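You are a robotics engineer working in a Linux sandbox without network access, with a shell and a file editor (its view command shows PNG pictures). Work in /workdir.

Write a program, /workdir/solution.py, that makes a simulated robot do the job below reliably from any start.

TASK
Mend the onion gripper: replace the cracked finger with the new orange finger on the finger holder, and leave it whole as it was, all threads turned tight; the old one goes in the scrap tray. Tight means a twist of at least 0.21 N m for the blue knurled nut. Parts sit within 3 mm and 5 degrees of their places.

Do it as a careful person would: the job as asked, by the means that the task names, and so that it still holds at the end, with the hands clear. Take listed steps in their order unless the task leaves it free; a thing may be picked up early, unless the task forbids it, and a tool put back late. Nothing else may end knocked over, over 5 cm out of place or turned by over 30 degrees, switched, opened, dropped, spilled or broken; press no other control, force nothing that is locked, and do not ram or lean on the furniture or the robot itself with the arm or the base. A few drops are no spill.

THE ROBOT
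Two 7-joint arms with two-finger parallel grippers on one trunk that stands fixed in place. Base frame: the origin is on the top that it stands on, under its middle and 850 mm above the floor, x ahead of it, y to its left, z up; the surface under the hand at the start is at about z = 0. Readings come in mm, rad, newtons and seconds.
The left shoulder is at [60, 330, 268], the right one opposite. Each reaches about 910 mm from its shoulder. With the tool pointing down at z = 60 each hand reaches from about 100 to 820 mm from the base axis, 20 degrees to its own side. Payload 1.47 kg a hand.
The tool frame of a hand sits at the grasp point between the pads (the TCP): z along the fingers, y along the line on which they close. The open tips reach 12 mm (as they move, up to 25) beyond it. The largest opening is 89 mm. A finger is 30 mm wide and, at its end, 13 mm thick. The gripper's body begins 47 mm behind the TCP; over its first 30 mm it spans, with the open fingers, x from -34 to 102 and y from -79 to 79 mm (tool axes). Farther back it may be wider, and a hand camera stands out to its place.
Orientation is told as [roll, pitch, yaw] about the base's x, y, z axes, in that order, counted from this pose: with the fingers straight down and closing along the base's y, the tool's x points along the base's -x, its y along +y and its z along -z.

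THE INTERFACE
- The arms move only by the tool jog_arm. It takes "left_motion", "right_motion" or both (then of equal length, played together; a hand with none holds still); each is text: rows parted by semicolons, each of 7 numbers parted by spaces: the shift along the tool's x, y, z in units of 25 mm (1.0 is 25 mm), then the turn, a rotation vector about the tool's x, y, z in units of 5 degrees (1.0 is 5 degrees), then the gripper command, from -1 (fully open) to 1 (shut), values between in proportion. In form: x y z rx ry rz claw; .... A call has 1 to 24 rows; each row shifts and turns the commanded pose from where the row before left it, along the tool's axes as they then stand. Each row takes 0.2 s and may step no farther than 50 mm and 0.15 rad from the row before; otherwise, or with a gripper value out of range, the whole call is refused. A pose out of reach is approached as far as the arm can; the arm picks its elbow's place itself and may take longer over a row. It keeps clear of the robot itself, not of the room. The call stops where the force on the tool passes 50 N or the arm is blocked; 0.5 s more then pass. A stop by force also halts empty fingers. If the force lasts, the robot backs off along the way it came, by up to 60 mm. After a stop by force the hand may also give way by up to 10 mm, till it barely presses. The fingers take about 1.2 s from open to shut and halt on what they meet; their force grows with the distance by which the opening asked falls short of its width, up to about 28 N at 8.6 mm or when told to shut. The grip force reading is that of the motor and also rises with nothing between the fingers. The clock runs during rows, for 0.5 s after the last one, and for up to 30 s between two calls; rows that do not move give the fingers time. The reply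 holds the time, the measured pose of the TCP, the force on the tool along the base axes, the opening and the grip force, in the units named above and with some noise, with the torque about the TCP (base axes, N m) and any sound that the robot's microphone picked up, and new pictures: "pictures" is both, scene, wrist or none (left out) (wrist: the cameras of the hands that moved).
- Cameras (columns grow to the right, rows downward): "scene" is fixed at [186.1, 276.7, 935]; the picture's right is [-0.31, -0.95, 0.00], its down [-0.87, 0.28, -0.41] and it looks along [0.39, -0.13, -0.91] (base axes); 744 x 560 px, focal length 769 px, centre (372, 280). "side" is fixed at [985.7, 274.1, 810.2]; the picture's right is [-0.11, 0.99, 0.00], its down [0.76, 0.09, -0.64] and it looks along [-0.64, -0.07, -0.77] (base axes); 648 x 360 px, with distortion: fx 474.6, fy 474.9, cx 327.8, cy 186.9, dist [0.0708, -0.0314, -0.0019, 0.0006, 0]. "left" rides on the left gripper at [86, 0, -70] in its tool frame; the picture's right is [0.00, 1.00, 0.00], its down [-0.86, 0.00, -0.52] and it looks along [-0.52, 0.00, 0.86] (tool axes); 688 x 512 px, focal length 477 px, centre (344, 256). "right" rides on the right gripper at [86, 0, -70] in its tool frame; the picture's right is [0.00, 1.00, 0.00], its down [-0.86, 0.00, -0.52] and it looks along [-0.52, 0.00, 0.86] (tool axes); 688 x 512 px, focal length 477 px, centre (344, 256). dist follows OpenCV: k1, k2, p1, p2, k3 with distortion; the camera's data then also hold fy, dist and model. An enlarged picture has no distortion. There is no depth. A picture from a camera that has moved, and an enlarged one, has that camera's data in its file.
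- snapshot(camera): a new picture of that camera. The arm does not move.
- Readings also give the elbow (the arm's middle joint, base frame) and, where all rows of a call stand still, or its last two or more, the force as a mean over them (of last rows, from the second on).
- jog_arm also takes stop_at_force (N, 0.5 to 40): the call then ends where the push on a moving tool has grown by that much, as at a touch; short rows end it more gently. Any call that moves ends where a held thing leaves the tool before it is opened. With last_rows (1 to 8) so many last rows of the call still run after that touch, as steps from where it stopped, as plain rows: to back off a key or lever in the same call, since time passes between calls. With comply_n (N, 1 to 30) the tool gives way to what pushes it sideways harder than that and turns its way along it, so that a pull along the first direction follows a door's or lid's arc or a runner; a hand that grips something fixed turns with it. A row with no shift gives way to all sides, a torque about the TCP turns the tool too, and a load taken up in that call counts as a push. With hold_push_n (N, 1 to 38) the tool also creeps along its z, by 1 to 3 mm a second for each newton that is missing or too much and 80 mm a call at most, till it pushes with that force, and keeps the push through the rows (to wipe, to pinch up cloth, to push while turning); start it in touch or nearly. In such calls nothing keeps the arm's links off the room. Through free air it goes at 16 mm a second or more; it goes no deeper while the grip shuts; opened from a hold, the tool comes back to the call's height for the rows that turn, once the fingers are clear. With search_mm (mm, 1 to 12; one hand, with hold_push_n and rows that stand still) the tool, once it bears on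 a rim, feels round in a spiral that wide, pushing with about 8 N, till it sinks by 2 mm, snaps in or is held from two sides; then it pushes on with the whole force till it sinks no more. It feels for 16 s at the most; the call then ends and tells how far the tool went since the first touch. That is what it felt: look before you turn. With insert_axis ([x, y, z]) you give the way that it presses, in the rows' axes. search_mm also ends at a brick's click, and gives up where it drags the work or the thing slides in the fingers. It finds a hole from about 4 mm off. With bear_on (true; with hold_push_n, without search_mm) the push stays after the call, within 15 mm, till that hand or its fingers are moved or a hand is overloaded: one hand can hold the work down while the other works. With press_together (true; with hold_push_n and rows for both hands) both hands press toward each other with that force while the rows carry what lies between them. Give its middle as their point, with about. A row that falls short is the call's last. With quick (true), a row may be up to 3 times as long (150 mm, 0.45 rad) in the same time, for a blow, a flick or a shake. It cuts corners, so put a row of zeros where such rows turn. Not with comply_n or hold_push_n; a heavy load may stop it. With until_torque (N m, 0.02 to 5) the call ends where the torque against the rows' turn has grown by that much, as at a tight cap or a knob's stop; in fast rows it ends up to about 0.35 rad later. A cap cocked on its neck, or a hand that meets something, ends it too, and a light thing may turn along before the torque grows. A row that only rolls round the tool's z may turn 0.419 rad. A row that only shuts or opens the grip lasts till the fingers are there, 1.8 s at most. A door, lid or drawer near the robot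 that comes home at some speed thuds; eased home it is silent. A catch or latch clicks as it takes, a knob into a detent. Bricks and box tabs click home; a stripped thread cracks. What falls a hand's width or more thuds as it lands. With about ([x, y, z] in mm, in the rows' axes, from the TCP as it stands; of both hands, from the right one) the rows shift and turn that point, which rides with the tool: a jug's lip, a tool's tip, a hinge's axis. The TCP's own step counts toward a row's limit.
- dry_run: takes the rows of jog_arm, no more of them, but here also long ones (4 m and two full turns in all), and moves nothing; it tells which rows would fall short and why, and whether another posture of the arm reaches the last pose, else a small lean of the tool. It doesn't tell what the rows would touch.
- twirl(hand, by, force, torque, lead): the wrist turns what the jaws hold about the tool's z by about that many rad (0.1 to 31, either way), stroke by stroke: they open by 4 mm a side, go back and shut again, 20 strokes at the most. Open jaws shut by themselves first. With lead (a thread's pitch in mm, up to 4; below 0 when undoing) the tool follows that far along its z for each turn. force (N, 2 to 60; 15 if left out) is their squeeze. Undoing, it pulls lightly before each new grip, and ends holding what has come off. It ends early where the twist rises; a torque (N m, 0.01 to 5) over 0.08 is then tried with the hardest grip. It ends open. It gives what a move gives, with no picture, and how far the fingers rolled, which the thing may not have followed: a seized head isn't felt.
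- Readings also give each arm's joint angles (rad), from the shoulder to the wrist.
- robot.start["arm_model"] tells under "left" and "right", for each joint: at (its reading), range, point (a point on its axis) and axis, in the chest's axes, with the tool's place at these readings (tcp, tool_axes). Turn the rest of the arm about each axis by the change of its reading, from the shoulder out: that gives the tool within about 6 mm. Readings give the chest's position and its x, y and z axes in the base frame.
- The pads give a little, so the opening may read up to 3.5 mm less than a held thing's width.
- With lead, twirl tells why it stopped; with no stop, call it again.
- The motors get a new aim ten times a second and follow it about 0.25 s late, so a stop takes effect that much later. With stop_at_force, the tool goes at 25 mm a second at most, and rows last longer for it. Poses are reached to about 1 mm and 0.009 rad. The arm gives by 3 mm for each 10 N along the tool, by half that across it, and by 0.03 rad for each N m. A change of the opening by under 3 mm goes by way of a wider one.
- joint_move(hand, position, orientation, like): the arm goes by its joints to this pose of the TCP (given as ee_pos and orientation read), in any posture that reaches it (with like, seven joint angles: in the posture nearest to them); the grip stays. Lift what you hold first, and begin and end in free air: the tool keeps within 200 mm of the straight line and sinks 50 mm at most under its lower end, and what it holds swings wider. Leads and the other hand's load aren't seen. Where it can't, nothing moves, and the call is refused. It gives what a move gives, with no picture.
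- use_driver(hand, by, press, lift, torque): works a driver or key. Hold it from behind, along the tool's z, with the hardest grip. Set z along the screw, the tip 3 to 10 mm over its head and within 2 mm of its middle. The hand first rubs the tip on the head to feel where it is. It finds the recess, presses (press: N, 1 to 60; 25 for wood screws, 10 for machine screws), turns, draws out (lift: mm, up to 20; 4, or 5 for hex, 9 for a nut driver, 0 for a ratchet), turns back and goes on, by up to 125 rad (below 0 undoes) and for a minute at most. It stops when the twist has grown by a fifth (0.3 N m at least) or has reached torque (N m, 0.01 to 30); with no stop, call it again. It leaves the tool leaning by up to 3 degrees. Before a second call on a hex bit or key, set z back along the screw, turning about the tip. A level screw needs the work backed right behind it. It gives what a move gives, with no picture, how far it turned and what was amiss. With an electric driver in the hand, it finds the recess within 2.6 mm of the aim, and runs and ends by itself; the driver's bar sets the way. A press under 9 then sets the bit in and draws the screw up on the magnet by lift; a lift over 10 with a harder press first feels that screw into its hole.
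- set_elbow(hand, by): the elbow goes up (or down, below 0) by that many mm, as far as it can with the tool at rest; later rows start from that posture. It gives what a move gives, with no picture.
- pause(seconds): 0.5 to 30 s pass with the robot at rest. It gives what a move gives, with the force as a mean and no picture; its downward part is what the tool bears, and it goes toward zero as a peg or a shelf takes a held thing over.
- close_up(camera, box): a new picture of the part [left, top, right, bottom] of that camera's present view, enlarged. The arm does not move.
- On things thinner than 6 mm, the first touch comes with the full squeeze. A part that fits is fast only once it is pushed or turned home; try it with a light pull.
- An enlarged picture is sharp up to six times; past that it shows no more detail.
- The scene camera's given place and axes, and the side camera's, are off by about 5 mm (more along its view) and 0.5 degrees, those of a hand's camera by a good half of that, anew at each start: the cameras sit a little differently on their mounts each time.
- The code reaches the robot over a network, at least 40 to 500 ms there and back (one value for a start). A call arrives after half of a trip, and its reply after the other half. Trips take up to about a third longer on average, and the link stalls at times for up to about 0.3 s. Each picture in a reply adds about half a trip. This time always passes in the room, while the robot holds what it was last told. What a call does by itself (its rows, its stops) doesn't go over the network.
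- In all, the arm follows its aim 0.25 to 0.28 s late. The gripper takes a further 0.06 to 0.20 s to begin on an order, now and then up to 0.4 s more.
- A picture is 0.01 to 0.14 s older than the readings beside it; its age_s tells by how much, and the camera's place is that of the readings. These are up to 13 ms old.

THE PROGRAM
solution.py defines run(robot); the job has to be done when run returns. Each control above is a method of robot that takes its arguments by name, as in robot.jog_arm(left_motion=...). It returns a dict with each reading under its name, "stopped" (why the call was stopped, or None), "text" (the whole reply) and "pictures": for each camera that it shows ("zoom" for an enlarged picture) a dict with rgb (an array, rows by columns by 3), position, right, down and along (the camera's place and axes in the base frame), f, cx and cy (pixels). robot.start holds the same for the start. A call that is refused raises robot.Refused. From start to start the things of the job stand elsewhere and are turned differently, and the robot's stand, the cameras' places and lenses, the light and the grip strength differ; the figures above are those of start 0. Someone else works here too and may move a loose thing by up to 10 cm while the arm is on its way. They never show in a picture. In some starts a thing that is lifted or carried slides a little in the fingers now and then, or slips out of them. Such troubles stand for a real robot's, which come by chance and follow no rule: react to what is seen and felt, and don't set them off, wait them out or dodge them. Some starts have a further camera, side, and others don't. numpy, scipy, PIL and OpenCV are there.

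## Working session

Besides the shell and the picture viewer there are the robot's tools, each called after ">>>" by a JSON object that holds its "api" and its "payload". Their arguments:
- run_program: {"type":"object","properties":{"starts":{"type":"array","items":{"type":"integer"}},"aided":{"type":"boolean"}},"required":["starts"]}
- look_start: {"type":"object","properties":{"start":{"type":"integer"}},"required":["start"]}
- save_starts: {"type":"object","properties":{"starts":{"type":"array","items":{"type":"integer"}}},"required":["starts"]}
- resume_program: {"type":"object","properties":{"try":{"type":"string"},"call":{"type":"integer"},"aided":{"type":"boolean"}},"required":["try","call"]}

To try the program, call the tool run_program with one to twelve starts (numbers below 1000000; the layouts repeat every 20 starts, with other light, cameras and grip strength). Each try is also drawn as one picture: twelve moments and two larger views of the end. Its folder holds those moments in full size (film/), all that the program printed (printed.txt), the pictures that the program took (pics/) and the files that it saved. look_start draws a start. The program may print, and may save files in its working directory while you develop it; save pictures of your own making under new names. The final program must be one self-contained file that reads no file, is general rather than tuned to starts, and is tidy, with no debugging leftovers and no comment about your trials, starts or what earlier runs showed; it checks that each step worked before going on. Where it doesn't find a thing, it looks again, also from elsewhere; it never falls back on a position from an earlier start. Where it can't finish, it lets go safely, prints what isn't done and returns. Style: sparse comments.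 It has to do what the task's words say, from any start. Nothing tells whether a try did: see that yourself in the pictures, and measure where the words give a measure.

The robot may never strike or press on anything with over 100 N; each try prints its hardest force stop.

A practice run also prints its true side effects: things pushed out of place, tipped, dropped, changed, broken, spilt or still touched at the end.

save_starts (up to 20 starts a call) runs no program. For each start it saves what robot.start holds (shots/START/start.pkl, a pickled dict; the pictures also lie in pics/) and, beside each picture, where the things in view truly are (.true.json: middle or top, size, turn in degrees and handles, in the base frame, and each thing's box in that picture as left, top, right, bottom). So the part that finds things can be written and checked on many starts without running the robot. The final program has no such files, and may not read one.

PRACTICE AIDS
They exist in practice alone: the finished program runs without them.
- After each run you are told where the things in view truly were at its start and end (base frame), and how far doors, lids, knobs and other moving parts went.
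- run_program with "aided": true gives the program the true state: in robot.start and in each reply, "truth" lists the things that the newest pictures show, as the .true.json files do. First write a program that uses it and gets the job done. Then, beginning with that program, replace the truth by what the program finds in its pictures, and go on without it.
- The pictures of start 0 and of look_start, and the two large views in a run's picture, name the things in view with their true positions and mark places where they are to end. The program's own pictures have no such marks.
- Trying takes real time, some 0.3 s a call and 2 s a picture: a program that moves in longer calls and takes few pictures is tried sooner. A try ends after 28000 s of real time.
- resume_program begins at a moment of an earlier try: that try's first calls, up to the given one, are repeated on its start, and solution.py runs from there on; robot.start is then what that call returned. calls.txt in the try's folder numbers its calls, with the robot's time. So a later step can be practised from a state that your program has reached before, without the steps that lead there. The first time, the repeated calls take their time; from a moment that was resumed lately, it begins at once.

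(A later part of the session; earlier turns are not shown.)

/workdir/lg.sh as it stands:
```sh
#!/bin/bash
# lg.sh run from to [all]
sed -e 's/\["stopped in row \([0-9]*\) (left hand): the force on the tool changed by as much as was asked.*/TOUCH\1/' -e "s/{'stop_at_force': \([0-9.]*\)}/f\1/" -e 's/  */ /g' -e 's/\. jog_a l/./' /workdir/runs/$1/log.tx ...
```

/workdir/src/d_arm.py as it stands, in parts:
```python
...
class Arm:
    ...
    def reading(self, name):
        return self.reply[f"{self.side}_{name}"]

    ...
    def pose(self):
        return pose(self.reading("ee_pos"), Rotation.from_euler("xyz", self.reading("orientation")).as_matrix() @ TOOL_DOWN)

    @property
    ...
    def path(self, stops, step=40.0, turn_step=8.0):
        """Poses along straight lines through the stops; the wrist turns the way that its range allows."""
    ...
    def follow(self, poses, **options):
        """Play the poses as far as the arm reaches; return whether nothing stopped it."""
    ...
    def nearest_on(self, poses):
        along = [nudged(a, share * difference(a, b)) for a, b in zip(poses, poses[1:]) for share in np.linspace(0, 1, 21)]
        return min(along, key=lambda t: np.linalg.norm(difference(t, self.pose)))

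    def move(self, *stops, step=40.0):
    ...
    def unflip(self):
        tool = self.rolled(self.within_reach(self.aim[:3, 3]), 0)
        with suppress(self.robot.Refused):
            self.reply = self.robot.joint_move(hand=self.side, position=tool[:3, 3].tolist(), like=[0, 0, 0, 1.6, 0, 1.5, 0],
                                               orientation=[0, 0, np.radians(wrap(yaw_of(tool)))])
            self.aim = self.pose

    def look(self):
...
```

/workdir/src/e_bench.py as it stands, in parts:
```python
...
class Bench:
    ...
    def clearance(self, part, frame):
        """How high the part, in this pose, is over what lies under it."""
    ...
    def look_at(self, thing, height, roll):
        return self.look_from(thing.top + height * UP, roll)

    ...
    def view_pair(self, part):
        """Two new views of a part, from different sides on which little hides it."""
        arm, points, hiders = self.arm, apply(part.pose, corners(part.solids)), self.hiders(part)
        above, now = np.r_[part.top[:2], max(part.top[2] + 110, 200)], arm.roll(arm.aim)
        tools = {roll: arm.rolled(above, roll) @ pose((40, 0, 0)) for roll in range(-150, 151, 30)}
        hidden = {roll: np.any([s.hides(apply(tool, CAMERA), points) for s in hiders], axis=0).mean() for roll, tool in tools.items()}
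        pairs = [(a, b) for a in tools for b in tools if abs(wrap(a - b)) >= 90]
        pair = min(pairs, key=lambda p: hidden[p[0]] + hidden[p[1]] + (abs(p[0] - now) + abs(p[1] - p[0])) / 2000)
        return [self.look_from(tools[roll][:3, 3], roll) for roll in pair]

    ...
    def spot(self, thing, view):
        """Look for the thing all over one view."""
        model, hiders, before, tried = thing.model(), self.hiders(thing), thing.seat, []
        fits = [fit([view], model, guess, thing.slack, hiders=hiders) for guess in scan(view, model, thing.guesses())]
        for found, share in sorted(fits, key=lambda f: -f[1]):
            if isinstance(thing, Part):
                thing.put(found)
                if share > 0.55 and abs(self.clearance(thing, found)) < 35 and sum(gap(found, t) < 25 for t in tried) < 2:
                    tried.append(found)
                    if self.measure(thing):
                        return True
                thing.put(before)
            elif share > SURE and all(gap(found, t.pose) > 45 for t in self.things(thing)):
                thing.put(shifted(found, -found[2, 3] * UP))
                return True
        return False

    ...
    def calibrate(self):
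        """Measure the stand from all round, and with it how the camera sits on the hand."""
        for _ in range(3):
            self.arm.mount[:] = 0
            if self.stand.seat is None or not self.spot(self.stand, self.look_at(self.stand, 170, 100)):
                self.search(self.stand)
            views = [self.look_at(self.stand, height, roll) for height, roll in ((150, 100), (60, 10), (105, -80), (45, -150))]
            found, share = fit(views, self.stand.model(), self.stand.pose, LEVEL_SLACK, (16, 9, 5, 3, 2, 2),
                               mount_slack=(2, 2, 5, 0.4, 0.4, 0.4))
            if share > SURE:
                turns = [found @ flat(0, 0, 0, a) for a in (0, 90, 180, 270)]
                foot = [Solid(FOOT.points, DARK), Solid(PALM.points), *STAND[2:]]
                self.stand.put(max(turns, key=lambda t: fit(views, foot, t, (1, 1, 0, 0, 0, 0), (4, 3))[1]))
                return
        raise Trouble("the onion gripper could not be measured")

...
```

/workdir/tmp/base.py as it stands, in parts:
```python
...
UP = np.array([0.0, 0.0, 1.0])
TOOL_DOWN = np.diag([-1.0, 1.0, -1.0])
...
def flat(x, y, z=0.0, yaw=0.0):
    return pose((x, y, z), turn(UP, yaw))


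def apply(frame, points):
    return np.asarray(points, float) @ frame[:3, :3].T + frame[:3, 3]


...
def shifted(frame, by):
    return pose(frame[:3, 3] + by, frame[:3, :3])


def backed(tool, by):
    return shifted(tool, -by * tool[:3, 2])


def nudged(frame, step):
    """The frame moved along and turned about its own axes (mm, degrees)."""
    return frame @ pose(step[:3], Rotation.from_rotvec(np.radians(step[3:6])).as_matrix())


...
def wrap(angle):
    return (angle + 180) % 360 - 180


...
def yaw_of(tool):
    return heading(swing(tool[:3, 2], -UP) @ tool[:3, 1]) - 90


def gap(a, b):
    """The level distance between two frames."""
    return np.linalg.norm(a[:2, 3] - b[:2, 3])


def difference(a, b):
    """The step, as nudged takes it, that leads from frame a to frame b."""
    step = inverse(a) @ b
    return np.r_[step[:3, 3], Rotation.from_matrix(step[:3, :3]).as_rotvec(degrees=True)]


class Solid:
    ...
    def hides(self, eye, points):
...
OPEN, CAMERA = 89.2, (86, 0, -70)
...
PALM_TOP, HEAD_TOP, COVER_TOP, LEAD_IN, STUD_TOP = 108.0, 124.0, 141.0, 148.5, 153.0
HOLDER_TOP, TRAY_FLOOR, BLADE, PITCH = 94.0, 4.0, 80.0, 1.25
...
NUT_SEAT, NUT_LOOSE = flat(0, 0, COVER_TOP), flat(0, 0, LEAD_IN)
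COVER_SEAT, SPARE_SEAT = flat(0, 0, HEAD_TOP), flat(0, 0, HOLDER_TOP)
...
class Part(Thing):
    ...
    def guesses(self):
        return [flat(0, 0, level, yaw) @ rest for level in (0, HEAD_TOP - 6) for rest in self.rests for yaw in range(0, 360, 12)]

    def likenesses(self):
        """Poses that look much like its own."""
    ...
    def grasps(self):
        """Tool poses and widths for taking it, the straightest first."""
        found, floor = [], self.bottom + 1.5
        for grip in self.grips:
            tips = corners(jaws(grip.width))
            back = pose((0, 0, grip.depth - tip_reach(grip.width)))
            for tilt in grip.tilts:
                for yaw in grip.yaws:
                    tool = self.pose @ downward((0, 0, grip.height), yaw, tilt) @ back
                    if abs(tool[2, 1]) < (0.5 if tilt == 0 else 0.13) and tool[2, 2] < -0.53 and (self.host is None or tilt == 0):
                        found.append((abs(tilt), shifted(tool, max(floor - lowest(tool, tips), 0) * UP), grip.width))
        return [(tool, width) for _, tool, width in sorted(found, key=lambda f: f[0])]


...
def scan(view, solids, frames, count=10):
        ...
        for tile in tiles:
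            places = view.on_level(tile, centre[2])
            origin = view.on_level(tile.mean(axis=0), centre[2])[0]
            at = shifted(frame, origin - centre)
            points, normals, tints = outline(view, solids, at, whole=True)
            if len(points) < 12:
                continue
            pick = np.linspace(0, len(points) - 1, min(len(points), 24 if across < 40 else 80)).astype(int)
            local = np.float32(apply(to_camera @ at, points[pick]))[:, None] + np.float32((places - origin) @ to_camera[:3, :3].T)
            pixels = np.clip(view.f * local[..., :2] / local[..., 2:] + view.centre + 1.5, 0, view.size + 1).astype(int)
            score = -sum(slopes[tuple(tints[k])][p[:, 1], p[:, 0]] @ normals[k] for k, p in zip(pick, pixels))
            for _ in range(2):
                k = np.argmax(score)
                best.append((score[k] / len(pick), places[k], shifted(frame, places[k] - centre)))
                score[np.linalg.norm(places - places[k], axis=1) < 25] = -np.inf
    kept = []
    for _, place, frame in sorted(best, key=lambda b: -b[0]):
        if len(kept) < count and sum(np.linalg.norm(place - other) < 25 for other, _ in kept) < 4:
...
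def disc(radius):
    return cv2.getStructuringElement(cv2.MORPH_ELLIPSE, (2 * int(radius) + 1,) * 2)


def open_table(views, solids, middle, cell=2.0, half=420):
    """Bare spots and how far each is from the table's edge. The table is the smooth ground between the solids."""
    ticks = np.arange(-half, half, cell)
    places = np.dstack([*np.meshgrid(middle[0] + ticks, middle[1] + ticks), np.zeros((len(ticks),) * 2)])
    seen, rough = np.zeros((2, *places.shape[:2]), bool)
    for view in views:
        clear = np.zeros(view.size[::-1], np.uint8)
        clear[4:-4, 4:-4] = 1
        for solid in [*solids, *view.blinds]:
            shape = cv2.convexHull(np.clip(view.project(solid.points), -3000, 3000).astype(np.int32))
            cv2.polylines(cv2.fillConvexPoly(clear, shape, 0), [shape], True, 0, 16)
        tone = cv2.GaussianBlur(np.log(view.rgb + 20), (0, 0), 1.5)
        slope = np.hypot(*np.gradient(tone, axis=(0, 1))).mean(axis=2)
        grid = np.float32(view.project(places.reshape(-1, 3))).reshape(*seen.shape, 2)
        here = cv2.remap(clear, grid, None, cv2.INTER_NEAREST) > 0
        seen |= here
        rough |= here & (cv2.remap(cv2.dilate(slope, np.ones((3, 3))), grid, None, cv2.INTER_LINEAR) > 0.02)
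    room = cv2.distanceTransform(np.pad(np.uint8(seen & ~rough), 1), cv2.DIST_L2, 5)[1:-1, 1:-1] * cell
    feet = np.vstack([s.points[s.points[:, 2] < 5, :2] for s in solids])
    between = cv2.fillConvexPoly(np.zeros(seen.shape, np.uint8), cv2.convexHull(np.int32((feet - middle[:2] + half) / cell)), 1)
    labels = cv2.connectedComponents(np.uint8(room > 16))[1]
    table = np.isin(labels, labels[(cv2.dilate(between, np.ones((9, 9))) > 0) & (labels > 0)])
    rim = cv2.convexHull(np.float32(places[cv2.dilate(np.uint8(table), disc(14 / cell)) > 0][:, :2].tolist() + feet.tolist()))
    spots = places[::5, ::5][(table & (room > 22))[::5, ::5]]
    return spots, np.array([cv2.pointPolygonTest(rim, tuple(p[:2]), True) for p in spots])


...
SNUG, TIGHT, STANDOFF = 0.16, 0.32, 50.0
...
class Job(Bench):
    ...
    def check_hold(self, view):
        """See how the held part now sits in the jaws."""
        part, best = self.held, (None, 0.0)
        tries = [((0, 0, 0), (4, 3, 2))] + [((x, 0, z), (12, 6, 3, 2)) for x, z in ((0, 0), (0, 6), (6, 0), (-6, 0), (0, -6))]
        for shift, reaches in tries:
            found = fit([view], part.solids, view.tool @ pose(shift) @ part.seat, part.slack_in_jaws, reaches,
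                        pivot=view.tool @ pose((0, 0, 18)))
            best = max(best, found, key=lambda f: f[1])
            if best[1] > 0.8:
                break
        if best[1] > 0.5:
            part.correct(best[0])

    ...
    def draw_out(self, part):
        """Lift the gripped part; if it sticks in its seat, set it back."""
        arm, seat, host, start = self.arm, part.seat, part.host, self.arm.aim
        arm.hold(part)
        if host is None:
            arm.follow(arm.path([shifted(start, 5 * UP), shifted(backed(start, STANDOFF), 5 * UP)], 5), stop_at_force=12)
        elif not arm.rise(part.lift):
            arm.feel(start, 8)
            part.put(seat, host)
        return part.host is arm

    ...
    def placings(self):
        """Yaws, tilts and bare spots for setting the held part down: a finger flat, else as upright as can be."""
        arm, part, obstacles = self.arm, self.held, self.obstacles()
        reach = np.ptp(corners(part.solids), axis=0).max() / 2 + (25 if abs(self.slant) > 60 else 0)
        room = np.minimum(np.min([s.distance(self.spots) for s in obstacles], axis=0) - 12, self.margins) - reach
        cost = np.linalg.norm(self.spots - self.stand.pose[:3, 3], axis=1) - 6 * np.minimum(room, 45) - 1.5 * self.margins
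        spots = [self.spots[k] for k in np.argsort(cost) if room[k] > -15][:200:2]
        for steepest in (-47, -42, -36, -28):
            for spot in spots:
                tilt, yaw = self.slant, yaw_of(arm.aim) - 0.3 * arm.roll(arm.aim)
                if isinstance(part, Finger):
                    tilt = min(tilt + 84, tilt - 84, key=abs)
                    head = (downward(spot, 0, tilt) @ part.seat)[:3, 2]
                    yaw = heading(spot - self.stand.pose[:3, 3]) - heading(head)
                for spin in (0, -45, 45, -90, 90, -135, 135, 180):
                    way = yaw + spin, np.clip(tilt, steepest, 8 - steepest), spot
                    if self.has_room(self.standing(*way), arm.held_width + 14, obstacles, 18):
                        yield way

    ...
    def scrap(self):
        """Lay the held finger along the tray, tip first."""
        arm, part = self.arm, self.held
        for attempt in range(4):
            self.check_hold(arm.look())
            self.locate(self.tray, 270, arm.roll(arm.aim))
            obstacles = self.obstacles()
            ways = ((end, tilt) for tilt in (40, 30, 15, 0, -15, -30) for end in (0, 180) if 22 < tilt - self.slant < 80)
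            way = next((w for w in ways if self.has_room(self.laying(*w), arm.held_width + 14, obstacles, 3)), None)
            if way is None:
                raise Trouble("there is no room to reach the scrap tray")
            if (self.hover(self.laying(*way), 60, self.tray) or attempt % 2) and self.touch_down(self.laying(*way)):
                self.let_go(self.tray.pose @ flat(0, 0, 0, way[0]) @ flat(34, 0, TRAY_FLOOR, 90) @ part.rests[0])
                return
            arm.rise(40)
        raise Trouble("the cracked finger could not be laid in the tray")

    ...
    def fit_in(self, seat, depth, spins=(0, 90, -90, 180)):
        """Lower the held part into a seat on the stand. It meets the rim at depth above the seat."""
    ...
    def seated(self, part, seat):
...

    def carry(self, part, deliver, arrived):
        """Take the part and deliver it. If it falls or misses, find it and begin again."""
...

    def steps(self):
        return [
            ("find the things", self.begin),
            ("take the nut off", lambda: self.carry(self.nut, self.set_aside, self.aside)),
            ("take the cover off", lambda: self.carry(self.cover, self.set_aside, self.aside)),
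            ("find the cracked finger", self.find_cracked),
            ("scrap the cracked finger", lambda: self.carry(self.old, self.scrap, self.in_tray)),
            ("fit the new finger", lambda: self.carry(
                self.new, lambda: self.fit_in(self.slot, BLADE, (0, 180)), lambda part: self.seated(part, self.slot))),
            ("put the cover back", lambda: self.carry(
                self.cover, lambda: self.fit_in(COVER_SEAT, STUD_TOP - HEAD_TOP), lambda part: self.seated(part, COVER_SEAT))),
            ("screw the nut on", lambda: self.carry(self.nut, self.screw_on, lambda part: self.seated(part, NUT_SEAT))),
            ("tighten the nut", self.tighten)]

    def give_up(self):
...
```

```bash
cd /workdir && python3 - <<'EOF'
def sub(path, old, new):
    s = open(path).read()
    assert s.count(old) == 1, (path, old, s.count(old))
    open(path, "w").write(s.replace(old, new))

sub("src/b_models.py", '''        return [flat(0, 0, level, yaw) @ rest for level in (0, HEAD_TOP - 6) for rest in self.rests for yaw in range(0, 360, 12)]
''', '''        return [flat(0, 0, level, yaw) @ rest
                for level in (0, HEAD_TOP - 6) for rest in self.rests for yaw in range(0, 360, 12)]
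''')
sub("src/b_models.py", '''                    if abs(tool[2, 1]) < (0.5 if tilt == 0 else 0.13) and tool[2, 2] < -0.53 and (self.host is None or tilt == 0):
''', '''                    jaws_level = abs(tool[2, 1]) < (0.5 if tilt == 0 else 0.13)
                    if jaws_level and tool[2, 2] < -0.53 and (self.host is None or tilt == 0):
''')
sub("src/c_vision.py", '''            local = np.float32(apply(to_camera @ at, points[pick]))[:, None] + np.float32((places - origin) @ to_camera[:3, :3].T)
''', '''            slides = np.float32((places - origin) @ to_camera[:3, :3].T)
            local = np.float32(apply(to_camera @ at, points[pick]))[:, None] + slides
''')
sub("src/c_vision.py", '''    between = cv2.fillConvexPoly(np.zeros(seen.shape, np.uint8), cv2.convexHull(np.int32((feet - middle[:2] + half) / cell)), 1)
''', '''    round_feet = cv2.convexHull(np.int32((feet - middle[:2] + half) / cell))
    between = cv2.fillConvexPoly(np.zeros(seen.shape, np.uint8), round_feet, 1)
''')
sub("src/c_vision.py", '''    rim = cv2.convexHull(np.float32(places[cv2.dilate(np.uint8(table), disc(14 / cell)) > 0][:, :2].tolist() + feet.tolist()))
''', '''    ground = places[cv2.dilate(np.uint8(table), disc(14 / cell)) > 0][:, :2]
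    rim = cv2.convexHull(np.float32(np.vstack([ground, feet])))
''')
sub("src/d_arm.py", '''        return pose(self.reading("ee_pos"), Rotation.from_euler("xyz", self.reading("orientation")).as_matrix() @ TOOL_DOWN)
''', '''        turned = Rotation.from_euler("xyz", self.reading("orientation")).as_matrix()
        return pose(self.reading("ee_pos"), turned @ TOOL_DOWN)
''')
sub("src/d_arm.py", '''        along = [nudged(a, share * difference(a, b)) for a, b in zip(poses, poses[1:]) for share in np.linspace(0, 1, 21)]
''', '''        along = [nudged(a, share * difference(a, b))
                 for a, b in zip(poses, poses[1:]) for share in np.linspace(0, 1, 21)]
''')
sub("src/d_arm.py", '''            self.reply = self.robot.joint_move(hand=self.side, position=tool[:3, 3].tolist(), like=[0, 0, 0, 1.6, 0, 1.5, 0],
                                               orientation=[0, 0, np.radians(wrap(yaw_of(tool)))])
''', '''            self.reply = self.robot.joint_move(
                hand=self.side, position=tool[:3, 3].tolist(), orientation=[0, 0, np.radians(wrap(yaw_of(tool)))],
                like=[0, 0, 0, 1.6, 0, 1.5, 0])
''')
sub("src/e_bench.py", '''        hidden = {roll: np.any([s.hides(apply(tool, CAMERA), points) for s in hiders], axis=0).mean() for roll, tool in tools.items()}
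''', '''        hidden = {roll: np.any([s.hides(apply(tool, CAMERA), points) for s in hiders], axis=0).mean()
                  for roll, tool in tools.items()}
''')
sub("src/e_bench.py", '''                if share > 0.55 and abs(self.clearance(thing, found)) < 35 and sum(gap(found, t) < 25 for t in tried) < 2:
''', '''                untried = sum(gap(found, t) < 25 for t in tried) < 2
                if untried and share > 0.55 and abs(self.clearance(thing, found)) < 35:
''')
sub("src/e_bench.py", '''            views = [self.look_at(self.stand, height, roll) for height, roll in ((150, 100), (60, 10), (105, -80), (45, -150))]
''', '''            views = [self.look_at(self.stand, height, roll)
                     for height, roll in ((150, 100), (60, 10), (105, -80), (45, -150))]
''')
sub("src/f_job.py", '''        tries = [((0, 0, 0), (4, 3, 2))] + [((x, 0, z), (12, 6, 3, 2)) for x, z in ((0, 0), (0, 6), (6, 0), (-6, 0), (0, -6))]
        for shift, reaches in tries:
''', '''        wider = [((x, 0, z), (12, 6, 3, 2)) for x, z in ((0, 0), (0, 6), (6, 0), (-6, 0), (0, -6))]
        for shift, reaches in [((0, 0, 0), (4, 3, 2)), *wider]:
''')
sub("src/f_job.py", '''            arm.follow(arm.path([shifted(start, 5 * UP), shifted(backed(start, STANDOFF), 5 * UP)], 5), stop_at_force=12)
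''', '''            way_out = [shifted(tool, 5 * UP) for tool in (start, backed(start, STANDOFF))]
            arm.follow(arm.path(way_out, 5), stop_at_force=12)
''')
sub("src/f_job.py", '''        cost = np.linalg.norm(self.spots - self.stand.pose[:3, 3], axis=1) - 6 * np.minimum(room, 45) - 1.5 * self.margins
''', '''        away = np.linalg.norm(self.spots - self.stand.pose[:3, 3], axis=1)
        cost = away - 6 * np.minimum(room, 45) - 1.5 * self.margins
''')
sub("src/f_job.py", '''            ways = ((end, tilt) for tilt in (40, 30, 15, 0, -15, -30) for end in (0, 180) if 22 < tilt - self.slant < 80)
''', '''            tilts = [tilt for tilt in (40, 30, 15, 0, -15, -30) if 22 < tilt - self.slant < 80]
            ways = [(end, tilt) for tilt in tilts for end in (0, 180)]
''')
sub("src/f_job.py", '''    def steps(self):
        return [
            ("find the things", self.begin),
            ("take the nut off", lambda: self.carry(self.nut, self.set_aside, self.aside)),
            ("take the cover off", lambda: self.carry(self.cover, self.set_aside, self.aside)),
            ("find the cracked finger", self.find_cracked),
            ("scrap the cracked finger", lambda: self.carry(self.old, self.scrap, self.in_tray)),
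            ("fit the new finger", lambda: self.carry(
                self.new, lambda: self.fit_in(self.slot, BLADE, (0, 180)), lambda part: self.seated(part, self.slot))),
            ("put the cover back", lambda: self.carry(
                self.cover, lambda: self.fit_in(COVER_SEAT, STUD_TOP - HEAD_TOP), lambda part: self.seated(part, COVER_SEAT))),
            ("screw the nut on", lambda: self.carry(self.nut, self.screw_on, lambda part: self.seated(part, NUT_SEAT))),
            ("tighten the nut", self.tighten)]
''', '''    def install(self, part, seat, deliver):
        self.carry(part, deliver, lambda _: self.seated(part, seat))

    def steps(self):
        return [
            ("find the things", self.begin),
            ("take the nut off", lambda: self.carry(self.nut, self.set_aside, self.aside)),
            ("take the cover off", lambda: self.carry(self.cover, self.set_aside, self.aside)),
            ("find the cracked finger", self.find_cracked),
            ("scrap the cracked finger", lambda: self.carry(self.old, self.scrap, self.in_tray)),
            ("fit the new finger", lambda: self.install(
                self.new, self.slot, lambda: self.fit_in(self.slot, BLADE, (0, 180)))),
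            ("put the cover back", lambda: self.install(
                self.cover, COVER_SEAT, lambda: self.fit_in(COVER_SEAT, STUD_TOP - HEAD_TOP))),
            ("screw the nut on", lambda: self.install(self.nut, NUT_SEAT, self.screw_on)),
            ("tighten the nut", self.tighten)]
''')
EOF
./build.sh final && awk 'length>120{print FILENAME": "FNR": "length}' solution.py; cp solution.py tmp/base.py; sed -i 's/^DROP = .*/DROP = 0.3/' src/z_debug.py; ./build.sh
```

```text
1314 solution.py
1425 solution.py
```

>>> {"api": "run_program", "payload": {"starts": [130,131,132,133,134,135,136,137,138,139], "aided": true}}

```text
start 130: the program ran to its end; ended at 755 s after 410 calls; force stops 0; side effects: none; picture: runs/031_start130/film.png
truly, at the start (base frame, mm): onion gripper middle [595.0, 353.0, 77.0], turned 175.0 degrees; orange finger middle [593.0, 336.0, 76.0], turned 175.0 degrees; orange finger middle [630.0, 367.0, 76.0], turned -95.0 degrees; orange finger middle [562.0, 373.0, 76.0], turned -95.0 degrees; orange finger middle [465.0, 262.0, 62.0], turned 100.0 degrees; round cover middle [596.0, 371.0, 132.0], turned 174.0 degrees; blue knurled nut middle [596.0, 370.0, 149.0], turned 175.0 degrees; cracked finger middle [599.0, 404.0, 76.0], turned 175.0 degrees; grip scrap top [538.0, 34.0, 4.0], turned 128.0 degrees; onion middle [258.0, 417.0, 31.0], turned 0.0 degrees; onion middle [266.0, 496.0, 36.0], turned 0.0 degrees; finger holder middle [465.0, 262.0, 47.0], turned 100.0 degrees; onion middle [250.0, 20.0, 31.0], turned 0.0 degrees; onion middle [124.0, 510.0, 33.0], turned 0.0 degrees
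truly, at the end (base frame, mm): onion gripper middle [595.0, 353.0, 77.0], turned 175.0 degrees; orange finger middle [593.0, 336.0, 76.0], turned 175.0 degrees; orange finger middle [630.0, 367.0, 76.0], turned -95.0 degrees; orange finger middle [562.0, 373.0, 76.0], turned -95.0 degrees; orange finger middle [484.0, -99.0, 7.0], turned 166.0 degrees; round cover middle [623.0, 110.0, 9.0], turned 150.0 degrees; blue knurled nut middle [585.0, 201.0, 8.0], turned -146.0 degrees; cracked finger middle [540.0, 34.0, 11.0], turned 37.0 degrees; grip scrap top [538.0, 34.0, 4.0], turned 128.0 degrees; onion middle [240.0, -310.0, 36.0], turned 0.0 degrees; onion middle [250.0, 20.0, 31.0], turned 0.0 degrees; scrap tray middle [538.0, 34.0, 13.0], turned 128.0 degrees
Looking again: the new finger slipped out of the jaws.
Stopped: the new finger did not get to its place. Not done: fit the new finger, put the cover back, screw the nut on, tighten the nut.

start 131: the program ran to its end; ended at 666 s after 380 calls; force stops 0; side effects: none; picture: runs/031_start131/film.png
truly, at the start (base frame, mm): onion gripper middle [513.0, 353.0, 77.0], turned 178.0 degrees; orange finger middle [512.0, 337.0, 76.0], turned 178.0 degrees; orange finger middle [547.0, 370.0, 76.0], turned -92.0 degrees; orange finger middle [479.0, 372.0, 76.0], turned -92.0 degrees; orange finger middle [488.0, 181.0, 62.0], turned 123.0 degrees; round cover middle [513.0, 371.0, 132.0], turned 178.0 degrees; blue knurled nut middle [513.0, 371.0, 149.0], turned 178.0 degrees; cracked finger middle [515.0, 405.0, 76.0], turned 178.0 degrees; grip scrap top [587.0, 22.0, 4.0], turned 106.0 degrees; finger holder middle [488.0, 181.0, 47.0], turned 123.0 degrees; onion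 middle [250.0, 20.0, 31.0], turned 0.0 degrees; onion middle [266.0, 496.0, 36.0], turned 0.0 degrees; onion middle [258.0, 417.0, 31.0], turned 0.0 degrees; scrap tray middle [587.0, 22.0, 13.0], turned 106.0 degrees; onion middle [124.0, 510.0, 33.0], turned 0.0 degrees
truly, at the end (base frame, mm): onion gripper middle [510.0, 356.0, 77.0], turned -179.0 degrees; orange finger middle [510.0, 339.0, 76.0], turned -179.0 degrees; orange finger middle [544.0, 374.0, 76.0], turned -89.0 degrees; orange finger middle [476.0, 373.0, 76.0], turned -89.0 degrees; orange finger middle [509.0, 408.0, 76.0], turned -179.0 degrees; round cover middle [510.0, 373.0, 132.0], turned -177.0 degrees; blue knurled nut middle [510.0, 373.0, 149.0], turned 158.0 degrees; cracked finger middle [587.0, 27.0, 11.0], turned 16.0 degrees; grip scrap top [587.0, 22.0, 4.0], turned 106.0 degrees; finger holder middle [488.0, 181.0, 47.0], turned 123.0 degrees; onion middle [258.0, 417.0, 31.0], turned 0.0 degrees; onion middle [240.0, -310.0, 36.0], turned 0.0 degrees; onion middle [266.0, 496.0, 36.0], turned 0.0 degrees; scrap tray middle [587.0, 22.0, 13.0], turned 106.0 degrees
Looking again: the nut slipped out of the jaws.
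Looking again: the cover slipped out of the jaws.
Looking again: the cover slipped out of the jaws.
The onion gripper is mended.

start 132: the program ran to its end; ended at 634 s after 382 calls; force stops 0; side effects: none; picture: runs/031_start132/film.png
truly, at the start (base frame, mm): onion gripper middle [568.0, 357.0, 77.0], turned 178.0 degrees; orange finger middle [567.0, 341.0, 76.0], turned 178.0 degrees; orange finger middle [602.0, 374.0, 76.0], turned -92.0 degrees; orange finger middle [534.0, 376.0, 76.0], turned -92.0 degrees; orange finger middle [499.0, 180.0, 62.0], turned 92.0 degrees; round cover middle [568.0, 375.0, 132.0], turned 177.0 degrees; blue knurled nut middle [568.0, 375.0, 149.0], turned 178.0 degrees; cracked finger middle [569.0, 408.0, 76.0], turned 178.0 degrees; grip scrap top [499.0, 53.0, 4.0], turned 99.0 degrees; onion middle [266.0, 496.0, 36.0], turned 0.0 degrees; onion middle [258.0, 417.0, 31.0], turned 0.0 degrees; onion middle [124.0, 510.0, 33.0], turned 0.0 degrees; onion middle [250.0, 20.0, 31.0], turned 0.0 degrees; scrap tray middle [499.0, 53.0, 13.0], turned 99.0 degrees; finger holder middle [499.0, 180.0, 47.0], turned 92.0 degrees
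truly, at the end (base frame, mm): onion gripper middle [567.0, 357.0, 77.0], turned 180.0 degrees; orange finger middle [567.0, 341.0, 76.0], turned 180.0 degrees; orange finger middle [601.0, 375.0, 76.0], turned -90.0 degrees; orange finger middle [533.0, 375.0, 76.0], turned -90.0 degrees; orange finger middle [567.0, 409.0, 76.0], turned 179.0 degrees; round cover middle [567.0, 375.0, 132.0], turned 179.0 degrees; blue knurled nut middle [567.0, 375.0, 149.0], turned -49.0 degrees; cracked finger middle [500.0, 51.0, 11.0], turned -172.0 degrees; grip scrap top [499.0, 53.0, 4.0], turned 99.0 degrees; finger holder middle [499.0, 180.0, 47.0], turned 92.0 degrees; onion middle [258.0, 417.0, 31.0], turned 0.0 degrees; onion middle [240.0, -310.0, 36.0], turned 0.0 degrees; onion middle [266.0, 496.0, 36.0], turned 0.0 degrees; scrap tray middle [499.0, 53.0, 13.0], turned 99.0 degrees
Looking again: the nut slipped out of the jaws.
The onion gripper is mended.

start 133: the program ran to its end; ended at 796 s after 418 calls; force stops 0; side effects: none; picture: runs/031_start133/film.png
truly, at the start (base frame, mm): onion gripper middle [553.0, 306.0, 77.0], turned -175.0 degrees; orange finger middle [554.0, 290.0, 76.0], turned -175.0 degrees; orange finger middle [585.0, 326.0, 76.0], turned -85.0 degrees; orange finger middle [518.0, 321.0, 76.0], turned -85.0 degrees; orange finger middle [477.0, 58.0, 62.0], turned 77.0 degrees; round cover middle [551.0, 323.0, 132.0], turned -175.0 degrees; blue knurled nut middle [552.0, 324.0, 149.0], turned -175.0 degrees; cracked finger middle [549.0, 357.0, 76.0], turned -175.0 degrees; grip scrap top [582.0, -14.0, 4.0], turned 82.0 degrees; finger holder middle [477.0, 58.0, 47.0], turned 77.0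 degrees; scrap tray middle [582.0, -14.0, 13.0], turned 82.0 degrees; onion middle [250.0, -30.0, 31.0], turned 0.0 degrees; onion middle [266.0, 446.0, 36.0], turned 0.0 degrees; onion middle [258.0, 367.0, 31.0], turned 0.0 degrees
truly, at the end (base frame, mm): onion gripper middle [553.0, 306.0, 77.0], turned -175.0 degrees; orange finger middle [554.0, 290.0, 76.0], turned -175.0 degrees; orange finger middle [585.0, 327.0, 76.0], turned -85.0 degrees; orange finger middle [517.0, 321.0, 76.0], turned -85.0 degrees; orange finger middle [549.0, 358.0, 76.0], turned -175.0 degrees; round cover middle [551.0, 324.0, 132.0], turned -176.0 degrees; blue knurled nut middle [551.0, 324.0, 149.0], turned -97.0 degrees; cracked finger middle [584.0, -8.0, 11.0], turned -8.0 degrees; grip scrap top [582.0, -14.0, 4.0], turned 82.0 degrees; onion middle [258.0, 367.0, 31.0], turned 0.0 degrees; onion middle [266.0, 446.0, 36.0], turned 0.0 degrees; finger holder middle [477.0, 58.0, 47.0], turned 77.0 degrees; onion middle [240.0, -360.0, 36.0], turned 0.0 degrees; scrap tray middle [582.0, -14.0, 13.0], turned 82.0 degrees
Looking again: the cover slipped out of the jaws.
Looking again: the cracked finger slipped out of the jaws.
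Looking again: the new finger slipped out of the jaws.
The onion gripper is mended.

start 134: the program ran to its end; ended at 893 s after 453 calls; force stops 0; side effects: none; picture: runs/031_start134/film.png
truly, at the start (base frame, mm): onion gripper middle [229.0, 509.0, 77.0], turned -164.0 degrees; orange finger middle [234.0, 493.0, 76.0], turned -164.0 degrees; orange finger middle [257.0, 535.0, 76.0], turned -74.0 degrees; orange finger middle [192.0, 516.0, 76.0], turned -74.0 degrees; orange finger middle [285.0, 275.0, 62.0], turned 114.0 degrees; round cover middle [224.0, 526.0, 132.0], turned -165.0 degrees; blue knurled nut middle [225.0, 526.0, 149.0], turned -164.0 degrees; cracked finger middle [215.0, 558.0, 76.0], turned -164.0 degrees; grip scrap top [383.0, 272.0, 4.0], turned 86.0 degrees; onion middle [16.0, 646.0, 36.0], turned 0.0 degrees; onion middle [8.0, 567.0, 31.0], turned 0.0 degrees; onion middle [-126.0, 660.0, 33.0], turned 0.0 degrees; onion middle [15.0, 1024.0, 37.0], turned 0.0 degrees
truly, at the end (base frame, mm): onion gripper middle [229.0, 509.0, 77.0], turned -164.0 degrees; orange finger middle [233.0, 493.0, 76.0], turned -164.0 degrees; orange finger middle [257.0, 536.0, 76.0], turned -74.0 degrees; orange finger middle [191.0, 517.0, 76.0], turned -74.0 degrees; orange finger middle [214.0, 558.0, 76.0], turned -164.0 degrees; round cover middle [224.0, 527.0, 132.0], turned -158.0 degrees; blue knurled nut middle [224.0, 526.0, 149.0], turned -99.0 degrees; cracked finger middle [386.0, 276.0, 11.0], turned -4.0 degrees; grip scrap top [383.0, 272.0, 4.0], turned 86.0 degrees; onion middle [8.0, 567.0, 31.0], turned 0.0 degrees; onion middle [16.0, 646.0, 36.0], turned 0.0 degrees; finger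 holder middle [285.0, 275.0, 47.0], turned 114.0 degrees; onion middle [-126.0, 660.0, 33.0], turned 0.0 degrees; scrap tray middle [383.0, 272.0, 13.0], turned 86.0 degrees
Looking again: the cover slipped out of the jaws.
Looking again: the nut slipped out of the jaws.
The onion gripper is mended.

start 135: the program ran to its end; ended at 628 s after 363 calls; force stops 0; side effects: none; picture: runs/031_start135/film.png
truly, at the start (base frame, mm): onion gripper middle [558.0, 349.0, 77.0], turned -178.0 degrees; orange finger middle [559.0, 333.0, 76.0], turned -178.0 degrees; orange finger middle [592.0, 368.0, 76.0], turned -88.0 degrees; orange finger middle [524.0, 365.0, 76.0], turned -88.0 degrees; orange finger middle [436.0, 257.0, 62.0], turned 88.0 degrees; round cover middle [557.0, 367.0, 132.0], turned -178.0 degrees; blue knurled nut middle [558.0, 367.0, 149.0], turned -178.0 degrees; cracked finger middle [556.0, 400.0, 76.0], turned -178.0 degrees; grip scrap top [512.0, 110.0, 4.0], turned -6.0 degrees; onion middle [250.0, 20.0, 31.0], turned 0.0 degrees; onion middle [258.0, 417.0, 31.0], turned 0.0 degrees; onion middle [266.0, 496.0, 36.0], turned 0.0 degrees; scrap tray middle [512.0, 110.0, 13.0], turned -6.0 degrees; finger holder middle [436.0, 257.0, 47.0], turned 88.0 degrees; onion middle [124.0, 510.0, 33.0], turned 0.0 degrees
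truly, at the end (base frame, mm): onion gripper middle [557.0, 350.0, 77.0], turned -177.0 degrees; orange finger middle [558.0, 334.0, 76.0], turned -177.0 degrees; orange finger middle [590.0, 369.0, 76.0], turned -87.0 degrees; orange finger middle [522.0, 366.0, 76.0], turned -87.0 degrees; orange finger middle [555.0, 402.0, 76.0], turned -177.0 degrees; round cover middle [556.0, 368.0, 132.0], turned -178.0 degrees; blue knurled nut middle [556.0, 368.0, 149.0], turned 87.0 degrees; cracked finger middle [512.0, 108.0, 11.0], turned 84.0 degrees; grip scrap top [512.0, 110.0, 4.0], turned -6.0 degrees; finger holder middle [436.0, 257.0, 47.0], turned 88.0 degrees; scrap tray middle [512.0, 110.0, 13.0], turned -6.0 degrees; onion middle [258.0, 417.0, 31.0], turned 0.0 degrees; onion middle [266.0, 496.0, 36.0], turned 0.0 degrees
The onion gripper is mended.

start 136: the program ran to its end; ended at 1101 s after 1878 calls; force stops 0; side effects: none; picture: runs/031_start136/film.png
truly, at the start (base frame, mm): onion gripper middle [497.0, 342.0, 77.0], turned 179.0 degrees; orange finger middle [497.0, 325.0, 76.0], turned 179.0 degrees; orange finger middle [531.0, 359.0, 76.0], turned -90.0 degrees; orange finger middle [463.0, 359.0, 76.0], turned -91.0 degrees; orange finger middle [525.0, 116.0, 62.0], turned 121.0 degrees; round cover middle [497.0, 359.0, 132.0], turned 179.0 degrees; blue knurled nut middle [497.0, 359.0, 149.0], turned 179.0 degrees; cracked finger middle [497.0, 393.0, 76.0], turned 179.0 degrees; grip scrap top [643.0, 70.0, 4.0], turned 89.0 degrees; onion middle [258.0, 417.0, 31.0], turned 0.0 degrees; onion middle [266.0, 496.0, 36.0], turned 0.0 degrees; onion middle [124.0, 510.0, 33.0], turned 0.0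 degrees; onion middle [250.0, 20.0, 31.0], turned 0.0 degrees; finger holder middle [525.0, 116.0, 47.0], turned 121.0 degrees
truly, at the end (base frame, mm): 
Looking again: the nut slipped out of the jaws.
Stopped: there is no room to put the nut down. Not done: take the nut off, take the cover off, find the cracked finger, scrap the cracked finger, fit the new finger, put the cover back, screw the nut on, tighten the nut.

start 137: the program ran to its end; ended at 676 s after 369 calls; force stops 0; side effects: none; picture: runs/031_start137/film.png
truly, at the start (base frame, mm): onion gripper middle [584.0, 300.0, 77.0], turned 177.0 degrees; orange finger middle [583.0, 283.0, 76.0], turned 177.0 degrees; orange finger middle [619.0, 315.0, 76.0], turned -93.0 degrees; orange finger middle [551.0, 319.0, 76.0], turned -93.0 degrees; orange finger middle [525.0, 102.0, 62.0], turned 102.0 degrees; round cover middle [585.0, 317.0, 132.0], turned 177.0 degrees; blue knurled nut middle [585.0, 317.0, 149.0], turned 177.0 degrees; cracked finger middle [587.0, 351.0, 76.0], turned 177.0 degrees; grip scrap top [629.0, 126.0, 4.0], turned 88.0 degrees; onion middle [266.0, 446.0, 36.0], turned 0.0 degrees; onion middle [258.0, 367.0, 31.0], turned 0.0 degrees; onion middle [250.0, -30.0, 31.0], turned 0.0 degrees; finger holder middle [525.0, 102.0, 47.0], turned 102.0 degrees; onion middle [124.0, 460.0, 33.0], turned 0.0 degrees; scrap tray middle [629.0, 126.0, 13.0], turned 88.0 degrees
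truly, at the end (base frame, mm): onion gripper middle [584.0, 300.0, 77.0], turned 177.0 degrees; orange finger middle [583.0, 283.0, 76.0], turned 177.0 degrees; orange finger middle [619.0, 316.0, 76.0], turned -93.0 degrees; orange finger middle [550.0, 319.0, 76.0], turned -93.0 degrees; orange finger middle [586.0, 352.0, 76.0], turned 177.0 degrees; round cover middle [585.0, 317.0, 132.0], turned -179.0 degrees; blue knurled nut middle [585.0, 317.0, 149.0], turned -92.0 degrees; cracked finger middle [628.0, 124.0, 11.0], turned 178.0 degrees; grip scrap top [629.0, 126.0, 4.0], turned 88.0 degrees; scrap tray middle [629.0, 126.0, 13.0], turned 88.0 degrees; finger holder middle [525.0, 102.0, 47.0], turned 102.0 degrees; onion middle [240.0, -360.0, 36.0], turned 0.0 degrees; onion middle [258.0, 367.0, 31.0], turned 0.0 degrees; onion middle [266.0, 446.0, 36.0], turned 0.0 degrees
The onion gripper is mended.

start 138: the program ran to its end; ended at 725 s after 425 calls; force stops 0; side effects: none; picture: runs/031_start138/film.png
truly, at the start (base frame, mm): onion gripper middle [449.0, 347.0, 77.0], turned -173.0 degrees; orange finger middle [451.0, 330.0, 76.0], turned -173.0 degrees; orange finger middle [480.0, 368.0, 76.0], turned -83.0 degrees; orange finger middle [413.0, 360.0, 76.0], turned -83.0 degrees; orange finger middle [479.0, 104.0, 62.0], turned 100.0 degrees; round cover middle [446.0, 364.0, 132.0], turned -173.0 degrees; blue knurled nut middle [446.0, 364.0, 149.0], turned -173.0 degrees; cracked finger middle [442.0, 398.0, 76.0], turned -173.0 degrees; grip scrap top [574.0, 114.0, 4.0], turned 85.0 degrees; finger holder middle [479.0, 104.0, 47.0], turned 100.0 degrees; onion middle [200.0, 20.0, 31.0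], turned 0.0 degrees; scrap tray middle [574.0, 114.0, 13.0], turned 85.0 degrees; onion middle [208.0, 417.0, 31.0], turned 0.0 degrees; onion middle [216.0, 496.0, 36.0], turned 0.0 degrees
truly, at the end (base frame, mm): onion gripper middle [449.0, 347.0, 77.0], turned -173.0 degrees; orange finger middle [451.0, 330.0, 76.0], turned -173.0 degrees; orange finger middle [480.0, 368.0, 76.0], turned -83.0 degrees; orange finger middle [413.0, 360.0, 76.0], turned -83.0 degrees; orange finger middle [443.0, 398.0, 76.0], turned -174.0 degrees; round cover middle [447.0, 364.0, 132.0], turned -173.0 degrees; blue knurled nut middle [447.0, 364.0, 149.0], turned -122.0 degrees; cracked finger middle [577.0, 118.0, 11.0], turned -6.0 degrees; grip scrap top [574.0, 114.0, 4.0], turned 85.0 degrees; finger holder middle [479.0, 104.0, 47.0], turned 100.0 degrees; scrap tray middle [574.0, 114.0, 13.0], turned 85.0 degrees; onion middle [208.0, 417.0, 31.0], turned 0.0 degrees; onion middle [216.0, 496.0, 36.0], turned 0.0 degrees; onion middle [190.0, -310.0, 36.0], turned 0.0 degrees
Looking again: the new finger slipped out of the jaws.
Looking again: the cover slipped out of the jaws.
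Looking again: the nut slipped out of the jaws.
The onion gripper is mended.

start 139: the program ran to its end; ended at 805 s after 458 calls; force stops 0; side effects: none; picture: runs/031_start139/film.png
truly, at the start (base frame, mm): onion gripper middle [422.0, 357.0, 77.0], turned -169.0 degrees; orange finger middle [425.0, 341.0, 76.0], turned -169.0 degrees; orange finger middle [452.0, 381.0, 76.0], turned -79.0 degrees; orange finger middle [385.0, 368.0, 76.0], turned -79.0 degrees; orange finger middle [449.0, 221.0, 62.0], turned 104.0 degrees; round cover middle [418.0, 375.0, 132.0], turned -170.0 degrees; blue knurled nut middle [418.0, 375.0, 149.0], turned -169.0 degrees; cracked finger middle [412.0, 408.0, 76.0], turned -169.0 degrees; grip scrap top [561.0, 5.0, 4.0], turned 119.0 degrees; onion middle [200.0, 20.0, 31.0], turned 0.0 degrees; finger holder middle [449.0, 221.0, 47.0], turned 104.0 degrees; scrap tray middle [561.0, 5.0, 13.0], turned 119.0 degrees; onion middle [216.0, 496.0, 36.0], turned 0.0 degrees; onion middle [208.0, 417.0, 31.0], turned 0.0 degrees
truly, at the end (base frame, mm): onion gripper middle [421.0, 358.0, 77.0], turned -168.0 degrees; orange finger middle [424.0, 341.0, 76.0], turned -168.0 degrees; orange finger middle [451.0, 382.0, 76.0], turned -78.0 degrees; orange finger middle [384.0, 368.0, 76.0], turned -78.0 degrees; orange finger middle [411.0, 409.0, 76.0], turned -168.0 degrees; round cover middle [417.0, 375.0, 132.0], turned -170.0 degrees; blue knurled nut middle [417.0, 375.0, 149.0], turned -105.0 degrees; cracked finger middle [559.0, 8.0, 11.0], turned 29.0 degrees; grip scrap top [561.0, 5.0, 4.0], turned 119.0 degrees; onion middle [208.0, 417.0, 31.0], turned 0.0 degrees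; finger holder middle [449.0, 221.0, 47.0], turned 104.0 degrees; onion middle [216.0, 496.0, 36.0], turned 0.0 degrees; onion middle [190.0, -310.0, 36.0], turned 0.0 degrees; onion middle [74.0, 510.0, 33.0], turned 0.0 degrees
Looking again: the new finger slipped out of the jaws.
Looking again: the nut slipped out of the jaws.
The onion gripper is mended.
```

```bash
cd /workdir && ./lg.sh 031_start130 215 420 170 | grep -v " \. \|dry:" | head -110
```

```text
 393.9 #218 > set_aside
 393.9 #219 check_hold share 0.86 held [-4.4 -0.5 -26.2 y90 l85.9] new finger [646.4 236.2 63.9 y99 l86.1] err [ 2.9 0.1 -1.3] true yaw -81.0 tilt 84
 407.0 #224 check_hold share 0.76 held [-5.6 0.0 -25.6 y89 l85.2] new finger [478.5 -127.8 184.8 y-14 l83.4] err [ 0.1 -1.9 -0.9] true yaw 166.0 tilt 82
 421.5 #229 > find new finger
 427.1 #233 measure share 0.97 True new finger [478.3 -129.8 10.1 y-14 l84.1] err [ 0.7 -0.8 -0.2] true yaw 167.0 tilt 84
 427.1 #233 > pick new finger
 437.8 #241 refit share 0.98 True new finger [478.2 -129.6 10.1 y-13 l84.1] err [ 0.5 -0.6 -0.2] true yaw 167.0 tilt 84
 447.5 #246 > set_aside
 447.5 #247 check_hold share 0.91 held [-8.5 0.3 -24.9 y90 l84.9] new finger [479.3 -129.6 62.8 y-13 l84.8] err [ 0.5 -0.6 -0.1] true yaw 167.0 tilt 84
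 451.6 #250 check_hold share 0.85 held [-8.7 0.1 -25.0 y90 l84.8] new finger [476.7 -129.1 183.2 y-13 l83.9] err [ 0. -1.1 -0.2] true yaw 167.0 tilt 83
 464.5 #255 > find new finger
 470.0 #259 measure share 0.68 True new finger [477.9 -129.1 10.9 y-14 l83.5] err [ 0.4 -0.2 0.2] true yaw 167.0 tilt 84
 470.0 #259 > pick new finger
 480.6 #267 refit share 0.97 True new finger [478.2 -128.0 10.9 y-14 l83.5] err [0.6 0.9 0.2] true yaw 167.0 tilt 84
 490.5 #272 > set_aside
 490.5 #273 check_hold share 0.88 held [-6.2 0.0 -25.0 y90 l85.0] new finger [479.1 -129.9 65.2 y-13 l84.5] err [ 0.2 -0.9 0.1] true yaw 167.0 tilt 84
 494.3 #276 check_hold share 0.88 held [-6.2 0.1 -24.8 y90 l85.2] new finger [476.8 -130.6 183.8 y-13 l84.2] err [-0. -0.6 -0.5] true yaw 167.0 tilt 84
 508.2 #281 > find new finger
 513.5 #285 measure share 0.96 True new finger [477.6 -129.2 10.1 y-13 l83.9] err [ 0.8 -0.2 -0.3] true yaw 167.0 tilt 84
 513.5 #285 > pick new finger
 524.1 #293 refit share 0.97 True new finger [477.5 -129.1 10.1 y-13 l83.9] err [ 0.7 -0.1 -0.3] true yaw 167.0 tilt 84
 533.6 #298 > set_aside
 533.6 #299 check_hold share 0.87 held [-9.2 0.0 -24.6 y90 l84.5] new finger [476.9 -129.6 64.7 y-13 l84.5] err [ 0.8 -0.5 -0.3] true yaw 168.0 tilt 84
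 537.5 #302 check_hold share 0.84 held [-8.6 -0.1 -24.7 y90 l84.5] new finger [475.4 -130.6 183.5 y-13 l84.3] err [ 0.6 -0.5 -0.6] true yaw 167.0 tilt 84
 551.5 #307 > find new finger
 557.0 #311 measure share 0.64 True new finger [476.8 -128.5 10.8 y-13 l83.5] err [-0.1 -0.5 0.2] true yaw 167.0 tilt 84
 557.0 #311 > pick new finger
 567.7 #319 refit share 0.97 True new finger [476.7 -127.5 10.8 y-13 l83.5] err [-0.1 0.5 0.2] true yaw 167.0 tilt 84
 577.3 #324 > set_aside
 577.3 #325 check_hold share 0.91 held [-6.7 -0.0 -24.9 y90 l85.2] new finger [477.1 -128.9 64.8 y-13 l84.7] err [-0.5 -1. -0.1] true yaw 167.0 tilt 84
 581.0 #328 check_hold share 0.81 held [-6.7 0.8 -24.7 y90 l85.4] new finger [477.2 -129.0 184.8 y-13 l84.2] err [-0.3 -1. -0.4] true yaw 167.0 tilt 83
 595.2 #333 > find new finger
 600.7 #337 measure share 0.56 False new finger [478.5 -128.5 10.6 y-13 l84.3] err [ 1. -0.6 0.5] true yaw 167.0 tilt 84
 600.7 #337 > search new finger
 629.2 #343 measure share 0.90 True new finger [477.9 -128.8 10.0 y-14 l84.0] err [ 0.3 -0.8 -0.4] true yaw 167.0 tilt 84
 629.2 #343 spot share 0.90 True new finger [477.9 -128.8 10.0 y-14 l84.0] err [ 0.3 -0.8 -0.4] true yaw 167.0 tilt 84
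 629.2 #343 > pick new finger
 640.5 #351 refit share 0.96 True new finger [477.8 -128.5 10.0 y-14 l84.0] err [ 0.3 -0.6 -0.4] true yaw 167.0 tilt 84
 650.0 #356 > set_aside
 650.0 #357 check_hold share 0.90 held [-7.1 0.0 -23.1 y90 l84.8] new finger [478.6 -129.1 64.6 y-14 l84.6] err [ 0.4 -1.2 -0.5] true yaw 166.0 tilt 84
 653.7 #360 check_hold share 0.89 held [-6.9 0.1 -23.4 y90 l84.9] new finger [476.8 -130.4 182.6 y-14 l84.1] err [-0.7 -1.5 -0.6] true yaw 167.0 tilt 84
 667.9 #365 > find new finger
 673.2 #369 measure share 0.68 True new finger [476.9 -128.1 10.7 y-14 l83.5] err [ 0.5 -0.3 0.1] true yaw 166.0 tilt 84
 673.2 #369 > pick new finger
 683.8 #377 refit share 0.98 True new finger [476.7 -127.8 10.7 y-14 l83.5] err [0.3 0. 0.1] true yaw 166.0 tilt 84
 693.2 #382 > set_aside
 693.2 #383 check_hold share 0.88 held [-8.0 0.2 -25.7 y90 l85.2] new finger [477.4 -128.5 64.0 y-14 l84.6] err [ 0. -0.6 0. ] true yaw 166.0 tilt 84
 696.9 #386 check_hold share 0.75 held [-8.2 -0.3 -26.0 y90 l84.7] new finger [476.3 -130.6 186.4 y-14 l83.4] err [-0.1 -0.8 -0.2] true yaw 166.0 tilt 83
 711.4 #391 > find new finger
 716.7 #395 measure share 0.51 False new finger [476.5 -130.1 10.0 y-14 l83.5] err [ 0.1 -0.2 -0.6] true yaw 166.0 tilt 84
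 716.7 #395 > search new finger
 741.1 #401 measure share 0.72 True new finger [475.3 -130.1 7.5 y-17 l85.2] err [-0.3 -0.3 -2.2] true yaw 166.0 tilt 84
 741.1 #401 spot share 0.72 True new finger [475.3 -130.1 7.5 y-17 l85.2] err [-0.3 -0.3 -2.2] true yaw 166.0 tilt 84
 741.1 #401 PRINT Stopped: the new finger did not get to its place. Not done: fit the new finger, put the cover back, screw the nut on, tighten the nut. Traceback (most r
 741.1 #401 > give_up
 748.4 #406 TRUTH [('onion gripper', [595.0, 353.0, 77.0], 175.0, 0), ('orange finger', [593.0, 336.0, 76.0], 175.0, 0), ('orange finger', [630.0, 367.0, 76.0], -95.0, 0)
 754.9 #409 TRUTH [('onion gripper', [595.0, 353.0, 77.0], 175.0, 0), ('orange finger', [593.0, 336.0, 76.0], 175.0, 0), ('orange finger', [630.0, 367.0, 76.0], -95.0, 0)
```

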